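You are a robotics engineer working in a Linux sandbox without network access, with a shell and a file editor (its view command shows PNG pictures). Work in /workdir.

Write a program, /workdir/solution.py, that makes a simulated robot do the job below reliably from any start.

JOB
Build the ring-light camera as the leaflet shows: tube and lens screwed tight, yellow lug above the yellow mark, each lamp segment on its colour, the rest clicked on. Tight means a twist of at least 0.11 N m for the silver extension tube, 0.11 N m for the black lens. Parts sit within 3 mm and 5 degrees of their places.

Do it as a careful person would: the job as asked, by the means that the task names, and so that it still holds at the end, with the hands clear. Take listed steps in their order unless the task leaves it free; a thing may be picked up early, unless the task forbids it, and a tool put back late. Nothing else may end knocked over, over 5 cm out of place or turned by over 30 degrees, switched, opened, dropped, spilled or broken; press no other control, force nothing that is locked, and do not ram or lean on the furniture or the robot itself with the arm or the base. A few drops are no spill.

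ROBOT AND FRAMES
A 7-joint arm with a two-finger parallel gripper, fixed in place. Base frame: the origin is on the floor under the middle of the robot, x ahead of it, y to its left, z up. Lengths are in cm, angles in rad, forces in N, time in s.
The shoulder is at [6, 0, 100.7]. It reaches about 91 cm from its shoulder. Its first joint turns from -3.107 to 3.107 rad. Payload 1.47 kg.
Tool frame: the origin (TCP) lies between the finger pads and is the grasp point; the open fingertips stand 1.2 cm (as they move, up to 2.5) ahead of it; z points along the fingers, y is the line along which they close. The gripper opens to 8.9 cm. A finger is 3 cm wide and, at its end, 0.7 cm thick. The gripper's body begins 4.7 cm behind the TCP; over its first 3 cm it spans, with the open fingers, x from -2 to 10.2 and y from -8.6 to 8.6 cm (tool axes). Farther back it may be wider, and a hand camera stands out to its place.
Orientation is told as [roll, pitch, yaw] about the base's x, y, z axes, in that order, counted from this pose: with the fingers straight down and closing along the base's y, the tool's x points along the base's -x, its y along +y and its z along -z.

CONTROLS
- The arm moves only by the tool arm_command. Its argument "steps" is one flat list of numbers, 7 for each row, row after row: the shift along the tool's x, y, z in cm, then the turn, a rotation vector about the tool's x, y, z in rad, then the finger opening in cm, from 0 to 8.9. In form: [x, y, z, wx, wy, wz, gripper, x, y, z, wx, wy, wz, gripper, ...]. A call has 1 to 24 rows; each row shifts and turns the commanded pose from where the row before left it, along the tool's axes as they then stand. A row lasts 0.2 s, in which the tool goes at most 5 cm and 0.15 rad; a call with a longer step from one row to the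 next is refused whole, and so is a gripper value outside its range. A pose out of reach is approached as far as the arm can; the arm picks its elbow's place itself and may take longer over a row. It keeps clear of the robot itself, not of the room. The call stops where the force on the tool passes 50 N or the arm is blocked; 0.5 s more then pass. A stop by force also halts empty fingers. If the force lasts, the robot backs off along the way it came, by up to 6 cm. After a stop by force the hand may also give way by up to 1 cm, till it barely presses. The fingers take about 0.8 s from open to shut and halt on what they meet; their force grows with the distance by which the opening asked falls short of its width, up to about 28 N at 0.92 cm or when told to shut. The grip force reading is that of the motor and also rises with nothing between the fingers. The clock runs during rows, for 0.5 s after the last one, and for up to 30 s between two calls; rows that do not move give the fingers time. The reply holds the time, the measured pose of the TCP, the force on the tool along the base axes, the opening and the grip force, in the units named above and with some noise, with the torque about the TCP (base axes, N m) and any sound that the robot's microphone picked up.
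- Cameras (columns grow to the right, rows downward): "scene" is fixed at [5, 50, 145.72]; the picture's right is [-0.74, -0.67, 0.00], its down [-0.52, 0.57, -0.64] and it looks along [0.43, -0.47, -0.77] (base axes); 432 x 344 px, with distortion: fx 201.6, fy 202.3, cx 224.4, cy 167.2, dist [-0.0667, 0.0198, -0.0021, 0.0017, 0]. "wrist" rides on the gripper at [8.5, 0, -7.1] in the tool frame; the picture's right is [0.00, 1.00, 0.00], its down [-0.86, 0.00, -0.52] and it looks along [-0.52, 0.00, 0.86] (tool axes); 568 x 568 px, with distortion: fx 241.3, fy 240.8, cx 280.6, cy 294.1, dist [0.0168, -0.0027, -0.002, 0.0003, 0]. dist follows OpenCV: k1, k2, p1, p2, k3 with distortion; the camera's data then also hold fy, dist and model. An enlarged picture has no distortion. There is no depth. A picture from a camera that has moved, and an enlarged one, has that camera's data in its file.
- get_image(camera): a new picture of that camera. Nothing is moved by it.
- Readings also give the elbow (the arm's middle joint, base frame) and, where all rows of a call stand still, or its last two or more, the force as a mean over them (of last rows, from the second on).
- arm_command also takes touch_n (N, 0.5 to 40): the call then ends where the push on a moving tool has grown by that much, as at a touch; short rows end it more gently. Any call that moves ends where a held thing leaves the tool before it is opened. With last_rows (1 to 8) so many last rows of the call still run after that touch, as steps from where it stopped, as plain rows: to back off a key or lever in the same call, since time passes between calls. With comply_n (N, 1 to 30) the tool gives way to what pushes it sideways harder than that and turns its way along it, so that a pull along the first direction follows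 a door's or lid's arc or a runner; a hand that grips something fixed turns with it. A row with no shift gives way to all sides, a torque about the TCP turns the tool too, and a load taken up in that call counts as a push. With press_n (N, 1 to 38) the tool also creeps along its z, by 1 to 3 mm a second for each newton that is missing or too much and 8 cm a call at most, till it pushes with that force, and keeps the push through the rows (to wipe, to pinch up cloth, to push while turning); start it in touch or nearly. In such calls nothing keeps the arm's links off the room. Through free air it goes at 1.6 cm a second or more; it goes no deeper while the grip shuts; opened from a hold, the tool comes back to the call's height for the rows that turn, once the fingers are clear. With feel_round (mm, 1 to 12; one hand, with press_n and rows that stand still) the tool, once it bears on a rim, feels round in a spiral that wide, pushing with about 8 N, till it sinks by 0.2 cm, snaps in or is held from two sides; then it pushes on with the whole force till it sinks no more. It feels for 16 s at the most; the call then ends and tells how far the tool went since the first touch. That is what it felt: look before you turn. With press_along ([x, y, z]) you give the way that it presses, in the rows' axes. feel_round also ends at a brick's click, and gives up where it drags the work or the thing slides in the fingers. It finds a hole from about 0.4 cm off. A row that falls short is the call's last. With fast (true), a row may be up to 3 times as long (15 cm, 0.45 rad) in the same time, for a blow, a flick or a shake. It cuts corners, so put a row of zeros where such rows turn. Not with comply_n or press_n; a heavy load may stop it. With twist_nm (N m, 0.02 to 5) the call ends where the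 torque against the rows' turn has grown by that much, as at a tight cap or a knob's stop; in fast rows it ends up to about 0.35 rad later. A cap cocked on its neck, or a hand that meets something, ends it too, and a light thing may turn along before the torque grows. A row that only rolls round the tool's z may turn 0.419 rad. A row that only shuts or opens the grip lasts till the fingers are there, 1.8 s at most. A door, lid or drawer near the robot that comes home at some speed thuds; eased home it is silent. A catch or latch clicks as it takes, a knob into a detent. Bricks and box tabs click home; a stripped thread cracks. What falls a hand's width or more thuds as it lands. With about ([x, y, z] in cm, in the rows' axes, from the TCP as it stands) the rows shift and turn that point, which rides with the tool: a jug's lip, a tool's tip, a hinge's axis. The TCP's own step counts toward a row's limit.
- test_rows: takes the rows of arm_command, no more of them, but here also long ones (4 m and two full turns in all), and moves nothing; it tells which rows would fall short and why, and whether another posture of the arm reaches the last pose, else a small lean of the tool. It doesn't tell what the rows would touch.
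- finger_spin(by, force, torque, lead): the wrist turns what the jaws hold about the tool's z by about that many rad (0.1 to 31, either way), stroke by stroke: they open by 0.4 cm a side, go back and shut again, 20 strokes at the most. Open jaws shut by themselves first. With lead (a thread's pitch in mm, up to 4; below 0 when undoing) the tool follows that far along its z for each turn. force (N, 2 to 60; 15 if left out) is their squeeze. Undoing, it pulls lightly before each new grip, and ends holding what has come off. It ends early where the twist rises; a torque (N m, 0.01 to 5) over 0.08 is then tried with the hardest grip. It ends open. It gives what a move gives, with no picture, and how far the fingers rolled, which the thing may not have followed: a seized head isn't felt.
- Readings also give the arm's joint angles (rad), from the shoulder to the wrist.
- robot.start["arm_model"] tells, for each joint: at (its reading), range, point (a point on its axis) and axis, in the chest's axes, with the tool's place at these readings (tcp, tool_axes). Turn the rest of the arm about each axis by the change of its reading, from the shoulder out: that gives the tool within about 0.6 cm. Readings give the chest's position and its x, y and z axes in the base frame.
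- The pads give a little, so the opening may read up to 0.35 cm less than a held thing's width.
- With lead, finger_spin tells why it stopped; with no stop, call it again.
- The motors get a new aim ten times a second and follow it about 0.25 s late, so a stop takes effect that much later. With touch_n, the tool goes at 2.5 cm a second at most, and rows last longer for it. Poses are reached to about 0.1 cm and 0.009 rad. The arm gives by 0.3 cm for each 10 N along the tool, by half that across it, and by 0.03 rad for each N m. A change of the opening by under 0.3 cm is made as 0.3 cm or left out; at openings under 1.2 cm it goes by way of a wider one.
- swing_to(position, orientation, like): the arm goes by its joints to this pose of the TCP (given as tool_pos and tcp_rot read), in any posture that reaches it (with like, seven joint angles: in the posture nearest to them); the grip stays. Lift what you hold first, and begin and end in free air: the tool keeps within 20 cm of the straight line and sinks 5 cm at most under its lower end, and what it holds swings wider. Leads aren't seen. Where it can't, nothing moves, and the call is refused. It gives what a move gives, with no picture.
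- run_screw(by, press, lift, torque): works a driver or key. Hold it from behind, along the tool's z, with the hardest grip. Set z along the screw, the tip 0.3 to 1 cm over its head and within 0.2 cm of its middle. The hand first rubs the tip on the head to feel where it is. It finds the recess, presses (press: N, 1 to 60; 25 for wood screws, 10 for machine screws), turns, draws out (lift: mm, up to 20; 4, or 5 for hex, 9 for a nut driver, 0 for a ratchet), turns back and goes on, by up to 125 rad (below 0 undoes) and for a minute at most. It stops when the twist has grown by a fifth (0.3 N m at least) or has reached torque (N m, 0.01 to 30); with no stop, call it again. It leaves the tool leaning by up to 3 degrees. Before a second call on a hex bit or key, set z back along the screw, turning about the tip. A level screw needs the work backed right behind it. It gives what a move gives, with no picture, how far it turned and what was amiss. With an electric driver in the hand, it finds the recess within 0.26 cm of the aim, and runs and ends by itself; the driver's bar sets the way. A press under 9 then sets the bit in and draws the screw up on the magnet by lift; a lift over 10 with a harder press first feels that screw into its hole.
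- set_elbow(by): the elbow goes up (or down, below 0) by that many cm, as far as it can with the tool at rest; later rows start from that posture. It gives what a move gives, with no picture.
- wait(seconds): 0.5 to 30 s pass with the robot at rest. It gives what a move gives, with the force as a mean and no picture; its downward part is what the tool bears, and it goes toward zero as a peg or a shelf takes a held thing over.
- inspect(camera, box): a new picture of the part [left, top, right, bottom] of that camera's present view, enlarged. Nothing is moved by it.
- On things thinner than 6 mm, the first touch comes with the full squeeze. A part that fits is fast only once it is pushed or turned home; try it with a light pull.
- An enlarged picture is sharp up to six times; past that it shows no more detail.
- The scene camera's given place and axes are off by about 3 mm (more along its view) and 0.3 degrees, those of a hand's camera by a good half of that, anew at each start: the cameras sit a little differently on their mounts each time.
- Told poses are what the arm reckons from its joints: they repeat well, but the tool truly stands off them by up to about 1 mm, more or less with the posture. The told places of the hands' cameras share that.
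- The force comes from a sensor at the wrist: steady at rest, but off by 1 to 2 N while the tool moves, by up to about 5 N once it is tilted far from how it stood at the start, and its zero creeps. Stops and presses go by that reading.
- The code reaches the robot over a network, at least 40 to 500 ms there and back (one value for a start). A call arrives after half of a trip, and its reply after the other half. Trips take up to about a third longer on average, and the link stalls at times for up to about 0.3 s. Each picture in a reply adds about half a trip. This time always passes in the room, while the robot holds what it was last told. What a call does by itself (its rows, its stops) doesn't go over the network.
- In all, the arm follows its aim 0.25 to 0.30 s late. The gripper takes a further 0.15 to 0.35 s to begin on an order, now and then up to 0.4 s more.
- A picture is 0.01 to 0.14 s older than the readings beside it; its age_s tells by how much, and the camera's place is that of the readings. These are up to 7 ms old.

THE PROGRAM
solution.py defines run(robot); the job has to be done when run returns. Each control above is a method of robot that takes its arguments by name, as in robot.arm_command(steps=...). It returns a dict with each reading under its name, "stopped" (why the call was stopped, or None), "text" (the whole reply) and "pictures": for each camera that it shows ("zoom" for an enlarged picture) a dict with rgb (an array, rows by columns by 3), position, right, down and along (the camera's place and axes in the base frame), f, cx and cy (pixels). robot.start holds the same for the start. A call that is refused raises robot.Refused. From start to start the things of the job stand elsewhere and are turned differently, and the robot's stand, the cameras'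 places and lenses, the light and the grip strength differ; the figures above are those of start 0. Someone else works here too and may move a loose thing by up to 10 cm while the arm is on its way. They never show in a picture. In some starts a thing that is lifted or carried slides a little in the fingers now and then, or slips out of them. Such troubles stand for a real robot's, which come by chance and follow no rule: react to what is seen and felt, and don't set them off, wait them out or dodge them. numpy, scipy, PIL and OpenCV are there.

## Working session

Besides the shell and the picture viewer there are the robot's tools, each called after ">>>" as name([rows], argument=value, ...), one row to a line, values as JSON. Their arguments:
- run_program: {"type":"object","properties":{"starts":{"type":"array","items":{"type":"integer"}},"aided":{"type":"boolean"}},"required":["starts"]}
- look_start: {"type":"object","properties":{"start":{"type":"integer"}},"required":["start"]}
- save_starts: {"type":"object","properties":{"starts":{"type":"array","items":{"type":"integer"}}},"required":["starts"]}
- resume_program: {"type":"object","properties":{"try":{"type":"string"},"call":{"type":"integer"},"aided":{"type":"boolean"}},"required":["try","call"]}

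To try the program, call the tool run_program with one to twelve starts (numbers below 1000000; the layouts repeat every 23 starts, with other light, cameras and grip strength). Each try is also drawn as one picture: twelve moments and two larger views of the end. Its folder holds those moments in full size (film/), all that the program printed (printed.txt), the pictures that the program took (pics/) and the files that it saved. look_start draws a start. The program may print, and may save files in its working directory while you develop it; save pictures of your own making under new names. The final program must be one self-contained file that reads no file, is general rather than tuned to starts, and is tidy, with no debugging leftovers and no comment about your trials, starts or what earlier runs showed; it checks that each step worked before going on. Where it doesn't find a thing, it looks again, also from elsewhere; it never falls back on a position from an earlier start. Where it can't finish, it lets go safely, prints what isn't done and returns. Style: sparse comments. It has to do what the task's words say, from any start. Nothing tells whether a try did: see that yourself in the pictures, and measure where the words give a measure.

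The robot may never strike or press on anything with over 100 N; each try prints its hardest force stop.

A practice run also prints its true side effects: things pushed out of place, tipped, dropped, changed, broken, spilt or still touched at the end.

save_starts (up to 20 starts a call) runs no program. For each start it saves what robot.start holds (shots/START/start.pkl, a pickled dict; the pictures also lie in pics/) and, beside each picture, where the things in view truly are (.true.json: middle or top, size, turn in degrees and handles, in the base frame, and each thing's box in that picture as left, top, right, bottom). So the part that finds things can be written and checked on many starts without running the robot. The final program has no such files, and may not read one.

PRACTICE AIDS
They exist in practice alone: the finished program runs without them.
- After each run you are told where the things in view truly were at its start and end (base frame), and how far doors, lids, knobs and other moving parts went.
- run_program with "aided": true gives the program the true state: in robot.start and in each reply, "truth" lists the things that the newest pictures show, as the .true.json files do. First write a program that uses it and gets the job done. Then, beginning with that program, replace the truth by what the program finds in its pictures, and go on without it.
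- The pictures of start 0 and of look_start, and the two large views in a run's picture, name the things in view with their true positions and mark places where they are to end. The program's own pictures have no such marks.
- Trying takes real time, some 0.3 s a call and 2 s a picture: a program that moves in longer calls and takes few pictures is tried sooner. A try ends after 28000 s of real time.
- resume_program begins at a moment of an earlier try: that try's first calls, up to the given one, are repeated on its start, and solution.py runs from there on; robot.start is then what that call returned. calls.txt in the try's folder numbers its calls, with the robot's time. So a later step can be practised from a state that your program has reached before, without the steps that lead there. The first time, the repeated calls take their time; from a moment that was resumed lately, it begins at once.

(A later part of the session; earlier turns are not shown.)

View /workdir/dev/a.png

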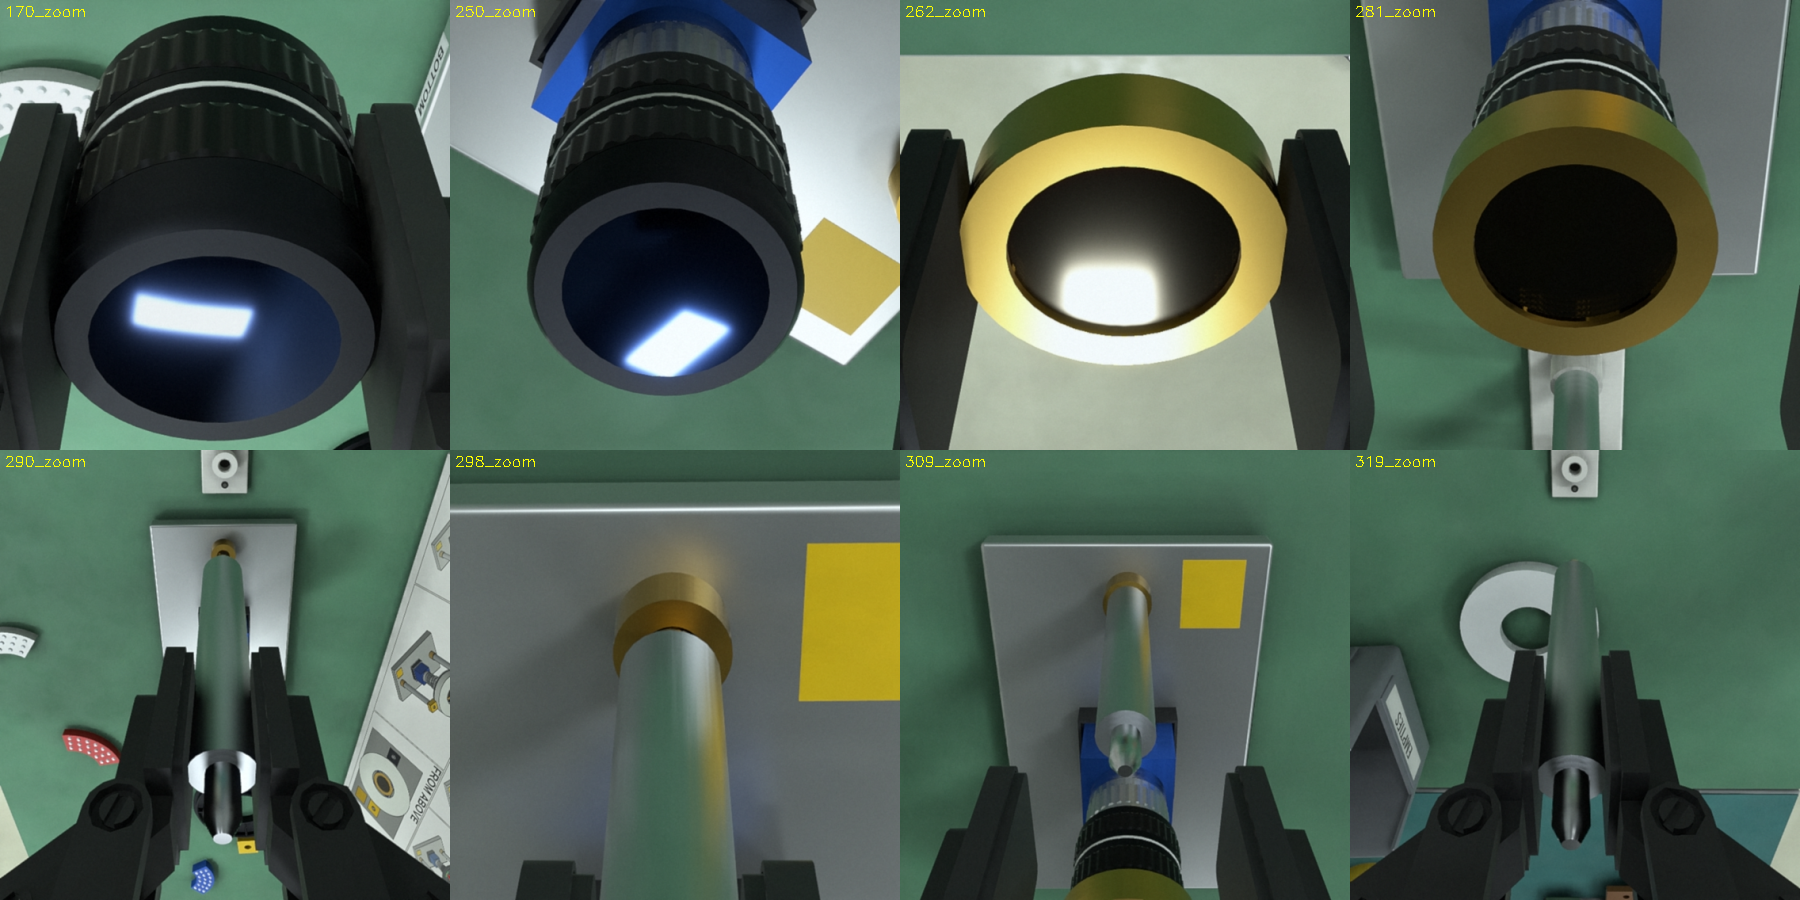

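```bash
cd /workdir && ls && wc -l src/*.py dev/*.py && cat src/a_geometry.py src/b_shapes.py src/c_parts.py
```

```text
dev
pics
runs
shots
solution.py
src
start0
   67 src/a_geometry.py
   75 src/b_shapes.py
   50 src/c_parts.py
  106 src/d_fit.py
  134 src/e_arm.py
   17 dev/common.py
   76 dev/dims.py
   25 dev/e1.py
   18 dev/e2.py
   10 dev/e3.py
   14 dev/e4.py
   71 dev/exp2.py
   70 dev/exp_arm.py
   15 dev/layouts.py
   33 dev/lib0.py
   14 dev/mos.py
   27 dev/t1.py
   15 dev/t2.py
    8 dev/t3.py
  845 total
import cv2
import numpy as np
from scipy.spatial.transform import Rotation

PI = np.pi
UP = np.array([0.0, 0.0, 1.0])
DOWNWARD = np.diag([-1.0, 1.0, -1.0])


# ---------------------------------------------------------------- geometry (cm, rad)

def rotation(vector):
    return cv2.Rodrigues(np.array(vector, float))[0]


def rotvec(matrix):
    return Rotation.from_matrix(matrix).as_rotvec()


def frame(place=(0, 0, 0), axes=None):
    out = np.eye(4)
    out[:3, 3] = place
    if axes is not None:
        out[:3, :3] = axes
    return out


def flat(x, y, z, yaw=0.0):
    return frame((x, y, z), rotation((0, 0, yaw)))


def inverse(pose):
    return frame(-pose[:3, :3].T @ pose[:3, 3], pose[:3, :3].T)


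def carry(pose, points):
    return np.asarray(points, float) @ pose[:3, :3].T + pose[:3, 3]


def shifted(pose, by):
    return frame(pose[:3, 3] + by, pose[:3, :3])


def nudged(pose, six, pivot=(0, 0, 0)):
    """Shift and turn a pose in its own axes, about a pivot of its own."""
    turn = rotation(six[3:])
    return pose @ frame(np.asarray(six[:3]) + pivot - turn @ pivot, turn)


def wrap(angle, period=2 * PI):
    return (angle + period / 2) % period - period / 2


def yaw_of(pose):
    return np.arctan2(pose[1, 0], pose[0, 0])


def tilt_of(pose):
    return np.arccos(np.clip(pose[2, 2], -1, 1))


def length(vector):
    return np.linalg.norm(vector, axis=-1)


def unit(vector):
    return vector / np.maximum(length(vector), 1e-9)[..., None]
# ---------------------------------------------------------------- shapes

class Box:
    def __init__(self, x0, x1, y0, y1, z0, z1):
        self.low, self.high = np.array([x0, y0, z0]), np.array([x1, y1, z1])

    def gap(self, points):
        """Signed distance, below zero inside."""
        out = np.maximum(self.low - points, points - self.high)
        return length(np.maximum(out, 0)) + np.minimum(out.max(-1), 0)


class Ring:
    def __init__(self, inner, outer, z0, z1, x=0.0, half_angle=None):
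        self.inner, self.outer, self.z0, self.z1 = inner, outer, z0, z1
        self.x, self.half_angle = x, half_angle

    def gap(self, points):
        x, y, z = points[..., 0] - self.x, points[..., 1], points[..., 2]
        r = np.hypot(x, y)
        side = np.maximum(r - self.outer, self.inner - r) if self.inner else r - self.outer
        if self.half_angle:
            side = np.maximum(side, np.abs(y) * np.cos(self.half_angle) - x * np.sin(self.half_angle))
        tall = np.maximum(self.z0 - z, z - self.z1)
        return np.hypot(np.maximum(side, 0), np.maximum(tall, 0)) + np.minimum(np.maximum(side, tall), 0)


def spread(size):
    count = max(3, int(size / 0.16))
    return (np.arange(count) + 0.5) / count


def line(start, end):
    """An edge is rows of a point and the tangent there."""
    start, end = np.array(start, float), np.array(end, float)
    points = start + spread(length(end - start))[:, None] * (end - start)
    return np.hstack([points, np.tile(unit(end - start), (len(points), 1))])


def arc(r, z, x=0.0, first=-PI, last=PI):
    a = first + spread(max(r, 0.8) * (last - first)) * (last - first)
    return np.stack([x + r * np.cos(a), r * np.sin(a), 0 * a + z, -np.sin(a), np.cos(a), 0 * a], 1)


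def rectangle(x0, x1, y0, y1, z):
    corners = [(x0, y0, z), (x1, y0, z), (x1, y1, z), (x0, y1, z)]
    return [line(corners[i - 1], corners[i]) for i in range(4)]


def sector(inner, outer, first, last, z, x=0.0):
    ends = [line((x + inner * np.cos(a), inner * np.sin(a), z), (x + outer * np.cos(a), outer * np.sin(a), z))
            for a in (first, last)]
    return [arc(inner, z, x, first, last), arc(outer, z, x, first, last)] + ends


class Shape:
    """Solids for sight lines and clearance; edges and barrels (radius, from z, to z) for fitting."""

    def __init__(self, solids, edges=(), barrels=(), radius=0.0, height=0.0, period=0.0):
        self.solids, self.barrels = solids, barrels
        self.edges = np.vstack(edges) if len(edges) else np.zeros((0, 6))
        self.radius, self.height, self.period = radius, height, period

    def gap(self, points):
        return np.min([solid.gap(points) for solid in self.solids], 0)

    def outline(self, eye):
        rows = [self.edges]
        away, towards = np.hypot(eye[0], eye[1]), np.arctan2(eye[1], eye[0])
        for r, z0, z1 in self.barrels:
            if away > 1.5 * r:
                for a in (towards + np.arccos(r / away), towards - np.arccos(r / away)):
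                    x, y = r * np.cos(a), r * np.sin(a)
                    rows.append(line((x, y, z0), (x, y, z1)))
        return np.vstack(rows)
# ---------------------------------------------------------------- the kit; each part's origin is the middle of its foot

POST_X = 7.8
ARC_X, ARC_HALF = -3.93, np.radians(41.6)
POCKETS = np.radians([45, 135, 225, 315])
PATCH_HALF = np.radians(25.2)

BASE = Shape(
    [Box(-10, 10, -6, 6, 0, 1.5), Box(-9.9, 9.9, -5.9, 5.9, 0, 1.6), Box(-2.3, 2.3, -2.3, 2.3, 1.5, 2.6),
     Ring(0.42, 1, 1.5, 2.8, POST_X), Ring(0.42, 1, 1.5, 2.8, -POST_X)],
    rectangle(-9.97, 9.97, -5.97, 5.97, 1.54) + rectangle(6.3, 9.3, -4.9, -2.3, 1.61)
    + rectangle(-2.3, 2.3, -2.3, 2.3, 1.6) + rectangle(-2.3, 2.3, -2.3, 2.3, 2.6)
    + [arc(r, 2.8, x) for r in (0.525, 1.0) for x in (POST_X, -POST_X)],
    radius=11.7, height=2.8, period=2 * PI)
CAMERA = Shape(
    [Box(-2, 2, -2, 2, 0, 3.6), Ring(0, 1.65, 3.5, 4.4)],
    rectangle(-2, 2, -2, 2, 3.6) + rectangle(-2, 2, -2, 2, 0.08) + [arc(1.65, 4.4), arc(1.365, 4.4)]
    + [line((x, y, 0.2), (x, y, 3.5)) for x in (-2, 2) for y in (-2, 2)],
    radius=2.85, height=4.4, period=PI / 2)
TUBE = Shape(
    [Ring(1.285, 1.65, 0.4, 2.4), Ring(1.05, 1.25, 0, 0.5)],
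    [arc(1.65, 2.4), arc(1.365, 2.4), arc(1.65, 0.42)],
    radius=1.7, height=2.4)
LENS = Shape(
    [Ring(0, 1.93, 0.45, 4.4), Ring(0, 1.8, 4.3, 4.6), Ring(0, 1.25, 0, 0.5)],
    [arc(1.45, 4.61), arc(1.95, 0.48), arc(1.88, 4.56), arc(1.975, 2.15)], [(1.95, 3.7, 4.3)],
    radius=2.0, height=4.6)
FILTER = Shape(
    [Ring(0, 2.3, 0, 1.2)], [arc(2.3, 1.2), arc(1.645, 1.2), arc(2.3, 0.0)], [(2.3, 0.1, 1.1)],
    radius=2.3, height=1.2)
PILLAR = Shape(
    [Ring(0, 0.8, 1.0, 10.9), Ring(0, 0.4, 0, 12.1), Ring(0, 0.18, 12, 12.4)],
    [arc(0.8, 10.9), arc(0.18, 12.4), arc(0.8, 1.0)], [(0.8, 1.2, 10.7)],
    radius=0.8, height=12.4)
HOUSING = Shape(
    [Ring(2.7, 6.28, 0, 0.4), Ring(5.7, 5.95, 0.3, 0.9), Ring(2.7, 2.92, 0.3, 0.9),
     Box(6.4, 9.2, -1.3, 1.3, 0, 1.2), Box(-9.2, -6.4, -1.3, 1.3, 0, 1.2),
     Box(6, 6.5, -1.3, 1.3, 0, 0.42), Box(-6.5, -6, -1.3, 1.3, 0, 0.42)],
    [edge for a in POCKETS for edge in sector(3.6, 5.0, a - PATCH_HALF, a + PATCH_HALF, 0.41)]
    + [arc(6.285, 0.0), arc(6.285, 0.4), arc(2.695, 0.0), arc(2.695, 0.9), arc(0.465, 1.2, POST_X)]
    + rectangle(6.4, 9.2, -1.3, 1.3, 1.19) + rectangle(-9.2, -6.4, -1.3, 1.3, 1.19),
    radius=9.3, height=1.2, period=2 * PI)
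SEGMENT = Shape(
    [Ring(3.07, 5.54, 0, 1.0, ARC_X, ARC_HALF)],
    sector(3.07, 5.54, -ARC_HALF, ARC_HALF, 1.0, ARC_X) + sector(3.07, 5.54, -ARC_HALF, ARC_HALF, 0.07, ARC_X),
    radius=3.7, height=1.0, period=2 * PI)
DIFFUSER = Shape(
    [Ring(2.69, 6.28, 0.66, 1.7), Ring(6.0, 6.28, 0, 0.7)],
    [arc(6.285, 1.7), arc(2.69, 1.7), arc(6.285, 0.0), arc(2.69, 0.66)],
    radius=6.3, height=1.7)
```

```bash
cd /workdir && cat src/d_fit.py src/e_arm.py
```

```text
# ---------------------------------------------------------------- fitting edges to pictures

SIGHT_STEPS = np.concatenate([np.arange(0.06, 1.5, 0.1), np.arange(1.5, 16, 0.3)])


def sample(image, uv):
    """Bilinear values at any array of pixel places."""
    flat_uv = uv.reshape(-1, 2).astype(np.float32)
    count = len(flat_uv)
    grid = np.resize(flat_uv, (-(-count // 2048), 2048, 2)) if count else np.zeros((1, 1, 2), np.float32)
    out = cv2.remap(image, grid, None, cv2.INTER_LINEAR)
    return out.reshape(-1, *image.shape[2:])[:count].reshape(*uv.shape[:-1], *image.shape[2:])


class View:
    """An undistorted picture, with the pose of its camera and the bodies that may hide things in it."""

    def __init__(self, picture, pose, blockers=()):
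        self.rgb = picture["rgb"].astype(np.float32)
        self.f, self.middle = picture["f"], np.array([picture["cx"], picture["cy"]])
        self.pose, self.blockers = pose, list(blockers)
        self.slopes = {}

    def project(self, points):
        local = carry(inverse(self.pose), points)
        return self.f * local[..., :2] / np.maximum(local[..., 2:], 0.1) + self.middle

    def scale_at(self, point):
        return self.f / max(carry(inverse(self.pose), point)[2], 1.0)

    def frames(self, uv, border=4):
        return ((uv >= border) & (uv < np.array(self.rgb.shape[1::-1]) - border)).all(-1)

    def sees(self, points, bodies=()):
        rays = points[:, None] + unit(self.pose[:3, 3] - points)[:, None] * SIGHT_STEPS[:, None]
        clear = self.frames(self.project(points))
        for shape, pose in [*self.blockers, *bodies]:
            clear[clear] = shape.gap(carry(inverse(pose), rays[clear])).min(1) > -0.012
        return clear

    def edge_strength(self, uv, normal, blur):
        """Colour slope across an edge, less what runs along it."""
        blur = 2 ** (round(2 * np.log2(max(blur, 1.0))) / 2)
        if blur not in self.slopes:
            soft = cv2.GaussianBlur(self.rgb, (0, 0), blur)
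            self.slopes[blur] = [cv2.Sobel(soft, cv2.CV_32F, i, 1 - i, scale=blur / 8) for i in (1, 0)]
        gx, gy = (sample(slope, uv) for slope in self.slopes[blur])
        nx, ny = normal[..., :1].astype(np.float32), normal[..., 1:].astype(np.float32)
        return np.maximum(length(gx * nx + gy * ny) - 1.5 * length(gx * ny - gy * nx), 0)

    def edges_of(self, shape, pose):
        rows = shape.outline(carry(inverse(pose), self.pose[:3, 3]))
        return rows[self.sees(carry(pose, rows[:, :3]), [(shape, pose)])]

    def trace(self, rows, pose):
        uv = self.project(carry(pose, rows[:, :3]))
        tangent = unit(self.project(carry(pose, rows[:, :3] + 0.01 * rows[:, 3:])) - uv)
        return uv, tangent[:, ::-1] * [1, -1]

    def nearest_edges(self, uv, normal, reach):
        """How far along each normal the likeliest edge lies; NaN where there is none."""
        step = max(0.5, reach / 10)
        offsets = np.arange(-int(2 * reach / step) - 2, int(2 * reach / step) + 3) * step
        strength = self.edge_strength(uv[:, None] + offsets[:, None] * normal[:, None], normal[:, None], reach / 4)
        before, here, after = strength[:, :-2], strength[:, 1:-1], strength[:, 2:]
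        peak = (here > before) & (here >= after) & (here > 1.3)
        merit = peak * here / (here + 8) * np.exp(-0.5 * (offsets[1:-1] / reach) ** 2)
        best = np.arange(len(uv)), merit.argmax(1)
        bend = np.minimum(before[best] + after[best] - 2 * here[best], -1e-6)
        found = offsets[1:-1][best[1]] + step * 0.5 * (before[best] - after[best]) / bend
        return np.where(merit[best] > 0, found, np.nan), here[best]


def robust_step(jacobian, offsets, strength, reach, value, slack):
    """One Gauss-Newton step; slack is how far each unknown is expected to lie from zero."""
    found = ~np.isnan(offsets)
    jacobian, offsets, strength = jacobian[found], offsets[found], strength[found]
    weight = strength / (strength + 5) / (1 + (2 * offsets / reach) ** 2) / reach ** 2
    normal = jacobian.T @ (jacobian * weight[:, None]) + np.diag(slack ** -2.0)
    return value + np.linalg.solve(normal, jacobian.T @ (weight * offsets) - value / slack ** 2)


def narrowing(reach):
    return [*np.geomspace(max(reach, 2.5), 1.5, 7), 1.5]


def refine(views, shape, pose, slack, reach=0.15):
    """Fit the pose to the edges in the views. Returns it and the share of the outline that was found."""
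    slack = np.maximum(slack, 1e-6)
    pivot = np.array([0, 0, shape.height / 2])
    six = np.zeros(6)
    for turn, pixels in enumerate(narrowing(reach * views[0].scale_at(carry(pose, pivot)))):
        now = nudged(pose, six, pivot)
        if turn % 4 == 0:
            seen = [view.edges_of(shape, now) for view in views]
            if sum(map(len, seen)) < 12:
                return pose, 0.0
        tried = [nudged(pose, six + step, pivot) for step in 1e-4 * np.eye(6)]
        terms = []
        for view, rows in zip(views, seen):
            uv, normal = view.trace(rows, now)
            slopes = [((view.project(carry(other, rows[:, :3])) - uv) * normal).sum(1) * 1e4 for other in tried]
            terms.append((np.transpose(slopes), *view.nearest_edges(uv, normal, pixels)))
        jacobian, offsets, strength = (np.concatenate(term) for term in zip(*terms))
        six = robust_step(jacobian, offsets, strength, pixels, six, slack)
    return nudged(pose, six, pivot), float(np.mean(np.abs(np.nan_to_num(offsets, nan=9)) < 1.3))
# ---------------------------------------------------------------- the arm

SHOULDER = np.array([6.0, 0.0, 100.7])
LINKS = np.array([[0, 0, 0], [0, 0, 0], [0, 0, 0], [5.25, 0, 29.3], [-7.75, 0, 34.25], [0, 0, 0], [-7.6, 0, 0]])
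HAND_LENGTH = 24.68
UPPER_ARM, FOREARM, WRIST_OFFSET = length(LINKS[[3, 4, 6]])
JOINT_STIFFNESS = np.array([1500, 1500, 1000, 1000, 1000, 800, 800]) * 100.0
STILL = np.zeros(6)


def posture(tool):
    """Elbow-up joint angles for a tool pose, and the reach that is left over."""
    z = tool[:3, 2]
    upper_bend, fore_bend = np.arctan2(np.abs(LINKS[3:5, 0]), LINKS[3:5, 2])
    fore = unit((tool[:3, 3] - SHOULDER) * [1, 1, 0])
    for _ in range(3):
        out = unit(fore - (fore @ z) * z)
        wrist = tool[:3, 3] - HAND_LENGTH * z - WRIST_OFFSET * out - SHOULDER
        span = np.clip(length(wrist), 8, UPPER_ARM + FOREARM - 1e-3)
        q1 = np.arctan2(wrist[1], wrist[0])
        q2 = (np.arctan2(np.hypot(*wrist[:2]), wrist[2]) - upper_bend
              - np.arccos((span ** 2 + UPPER_ARM ** 2 - FOREARM ** 2) / (2 * span * UPPER_ARM)))
        q4 = np.arccos((span ** 2 - UPPER_ARM ** 2 - FOREARM ** 2) / (2 * UPPER_ARM * FOREARM)) + upper_bend + fore_bend
        fore = np.array([np.cos(q1) * np.sin(q2 + q4), np.sin(q1) * np.sin(q2 + q4), np.cos(q2 + q4)])
    elbow_axis, wrist_axis = np.array([-np.sin(q1), np.cos(q1), 0]), unit(np.cross(fore, z))
    q5 = np.arctan2(np.cross(elbow_axis, wrist_axis) @ fore, elbow_axis @ wrist_axis)
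    q7 = np.arctan2(-out @ tool[:3, 1], out @ tool[:3, 0])
    return np.array([q1, q2, 0, q4, q5, np.arccos(fore @ z), q7]), UPPER_ARM + FOREARM - length(wrist)


def joint_frames(angles):
    """The frames of the seven joints, then that of the tool."""
    frames, pose = [], frame(SHOULDER)
    for i, (link, angle) in enumerate(zip(LINKS, angles)):
        pose = pose @ frame(link, rotation(angle * np.eye(3)[2 - i % 2]))
        frames.append(pose)
    return frames + [pose @ flat(0, 0, HAND_LENGTH, PI)]


def compliance(angles):
    """How the tool gives (cm, rad) under a load (N, N cm) at the TCP, in base axes."""
    *joints, tool = joint_frames(angles)
    axes = np.array([joint[:3, 2 - i % 2] for i, joint in enumerate(joints)])
    jacobian = np.hstack([np.cross(axes, [tool[:3, 3] - joint[:3, 3] for joint in joints]), axes]).T
    give = np.diag([0.015] * 3 + [0.0003] * 3)
    give[:3, :3] += 0.015 * np.outer(tool[:3, 2], tool[:3, 2])
    return give + jacobian / JOINT_STIFFNESS @ jacobian.T


def fingertip(opening):
    """How far the fingertips stand ahead of the TCP."""
    return np.sqrt(5.5 ** 2 - (opening / 2 - 0.9) ** 2) - 3.0


def tool_axes(heading, lean=0.0):
    """Fingers down, the camera's side towards the heading, the fingers leaning that way too."""
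    return rotation((0, 0, heading + PI)) @ DOWNWARD @ rotation((0, lean, 0))


class Trouble(Exception):
    pass


class Arm:
    def __init__(self, robot):
        self.robot = robot
        self.grip = 8.9
        self.sounds = []
        self.rest_load = np.zeros(6)
        self.read(robot.start)

    def read(self, reply):
        self.reply = reply
        self.pose = frame(reply["tool_pos"], Rotation.from_euler("xyz", reply["tcp_rot"]).as_matrix() @ DOWNWARD)
        self.angles = np.array(reply["joint angles"])
        self.opening = reply["opening"]
        force = reply.get("mean force", reply["force"])
        self.load = np.r_[force, 100 * np.array(reply["wrist_torque"])] - self.rest_load
        if reply.get("heard"):
            self.sounds.append(str(reply["heard"]))
        return reply

    def rows(self, rows, **options):
        steps = [float(value) for row in rows for value in (*row, self.grip)]
        return self.read(self.robot.arm_command(steps=steps, **options))

    def tare(self):
        self.rows([STILL] * 3)
        self.rest_load, self.load = self.rest_load + self.load, np.zeros(6)

    def fingers(self, opening):
        self.grip = opening
        self.rows([STILL] * 2)

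    def swing(self, goal):
        self.read(self.robot.swing_to(
            position=goal[:3, 3].tolist(), like=posture(goal)[0].tolist(),
            orientation=Rotation.from_matrix(goal[:3, :3] @ DOWNWARD).as_euler("xyz").tolist()))

    def way_to(self, goal):
        """Shift and turn to the goal, in base axes."""
        return np.r_[goal[:3, 3] - self.pose[:3, 3], rotvec(goal[:3, :3] @ self.pose[:3, :3].T)]

    def step(self, way, pace=2.5, rest=0, **options):
        shift, turn = self.pose[:3, :3].T @ way[:3], self.pose[:3, :3].T @ way[3:]
        count = int(np.clip(np.ceil(max(length(shift) / pace, length(turn) / 0.1)), 1, 24 - rest))
        rows = [np.r_[rotation(-turn * i / count) @ shift, turn] / count for i in range(count)]
        return self.rows(rows + [STILL] * rest, **options)

    def glide(self, goal, **options):
        return self.step(self.way_to(goal), **options)

    def rise(self, height, **options):
        return self.step(np.r_[height * UP, 0, 0, 0], **options)

    def trim(self, goal, point=(0, 0, 0), within=0.06, tries=4):
        """Bring a point that rides with the tool over its place; the joints move in steps, so try aims close by."""
        dither = np.random.default_rng(0)
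        aim, wanted = np.zeros(6), []
        for attempt in range(tries):
            way = self.way_to(goal)
            miss = carry(goal, point) - carry(self.pose, point)
            if length(miss[:2]) < within * (1 + attempt / 12) and abs(miss[2]) < 0.12 and length(way[3:]) < 0.009:
                return
            wanted.append(aim + way)
            new = np.mean(wanted, 0) + (attempt > 0) * dither.uniform(-1, 1, 6) * [0.02, 0.02, 0.07, 0.003, 0.003, 0]
            self.step(new - aim)
            aim = new

    def bear(self, force, point, advance=0.0):
        """Push straight down on a point (base frame), cancelling the sideways spring of the arm."""
        wanted = np.r_[force * UP, np.cross(point - self.pose[:3, 3], force * UP)]
        way = compliance(self.angles) @ (self.load - wanted)
        self.step(way - np.r_[advance * UP, 0, 0, 0], pace=0.2, rest=3)
```

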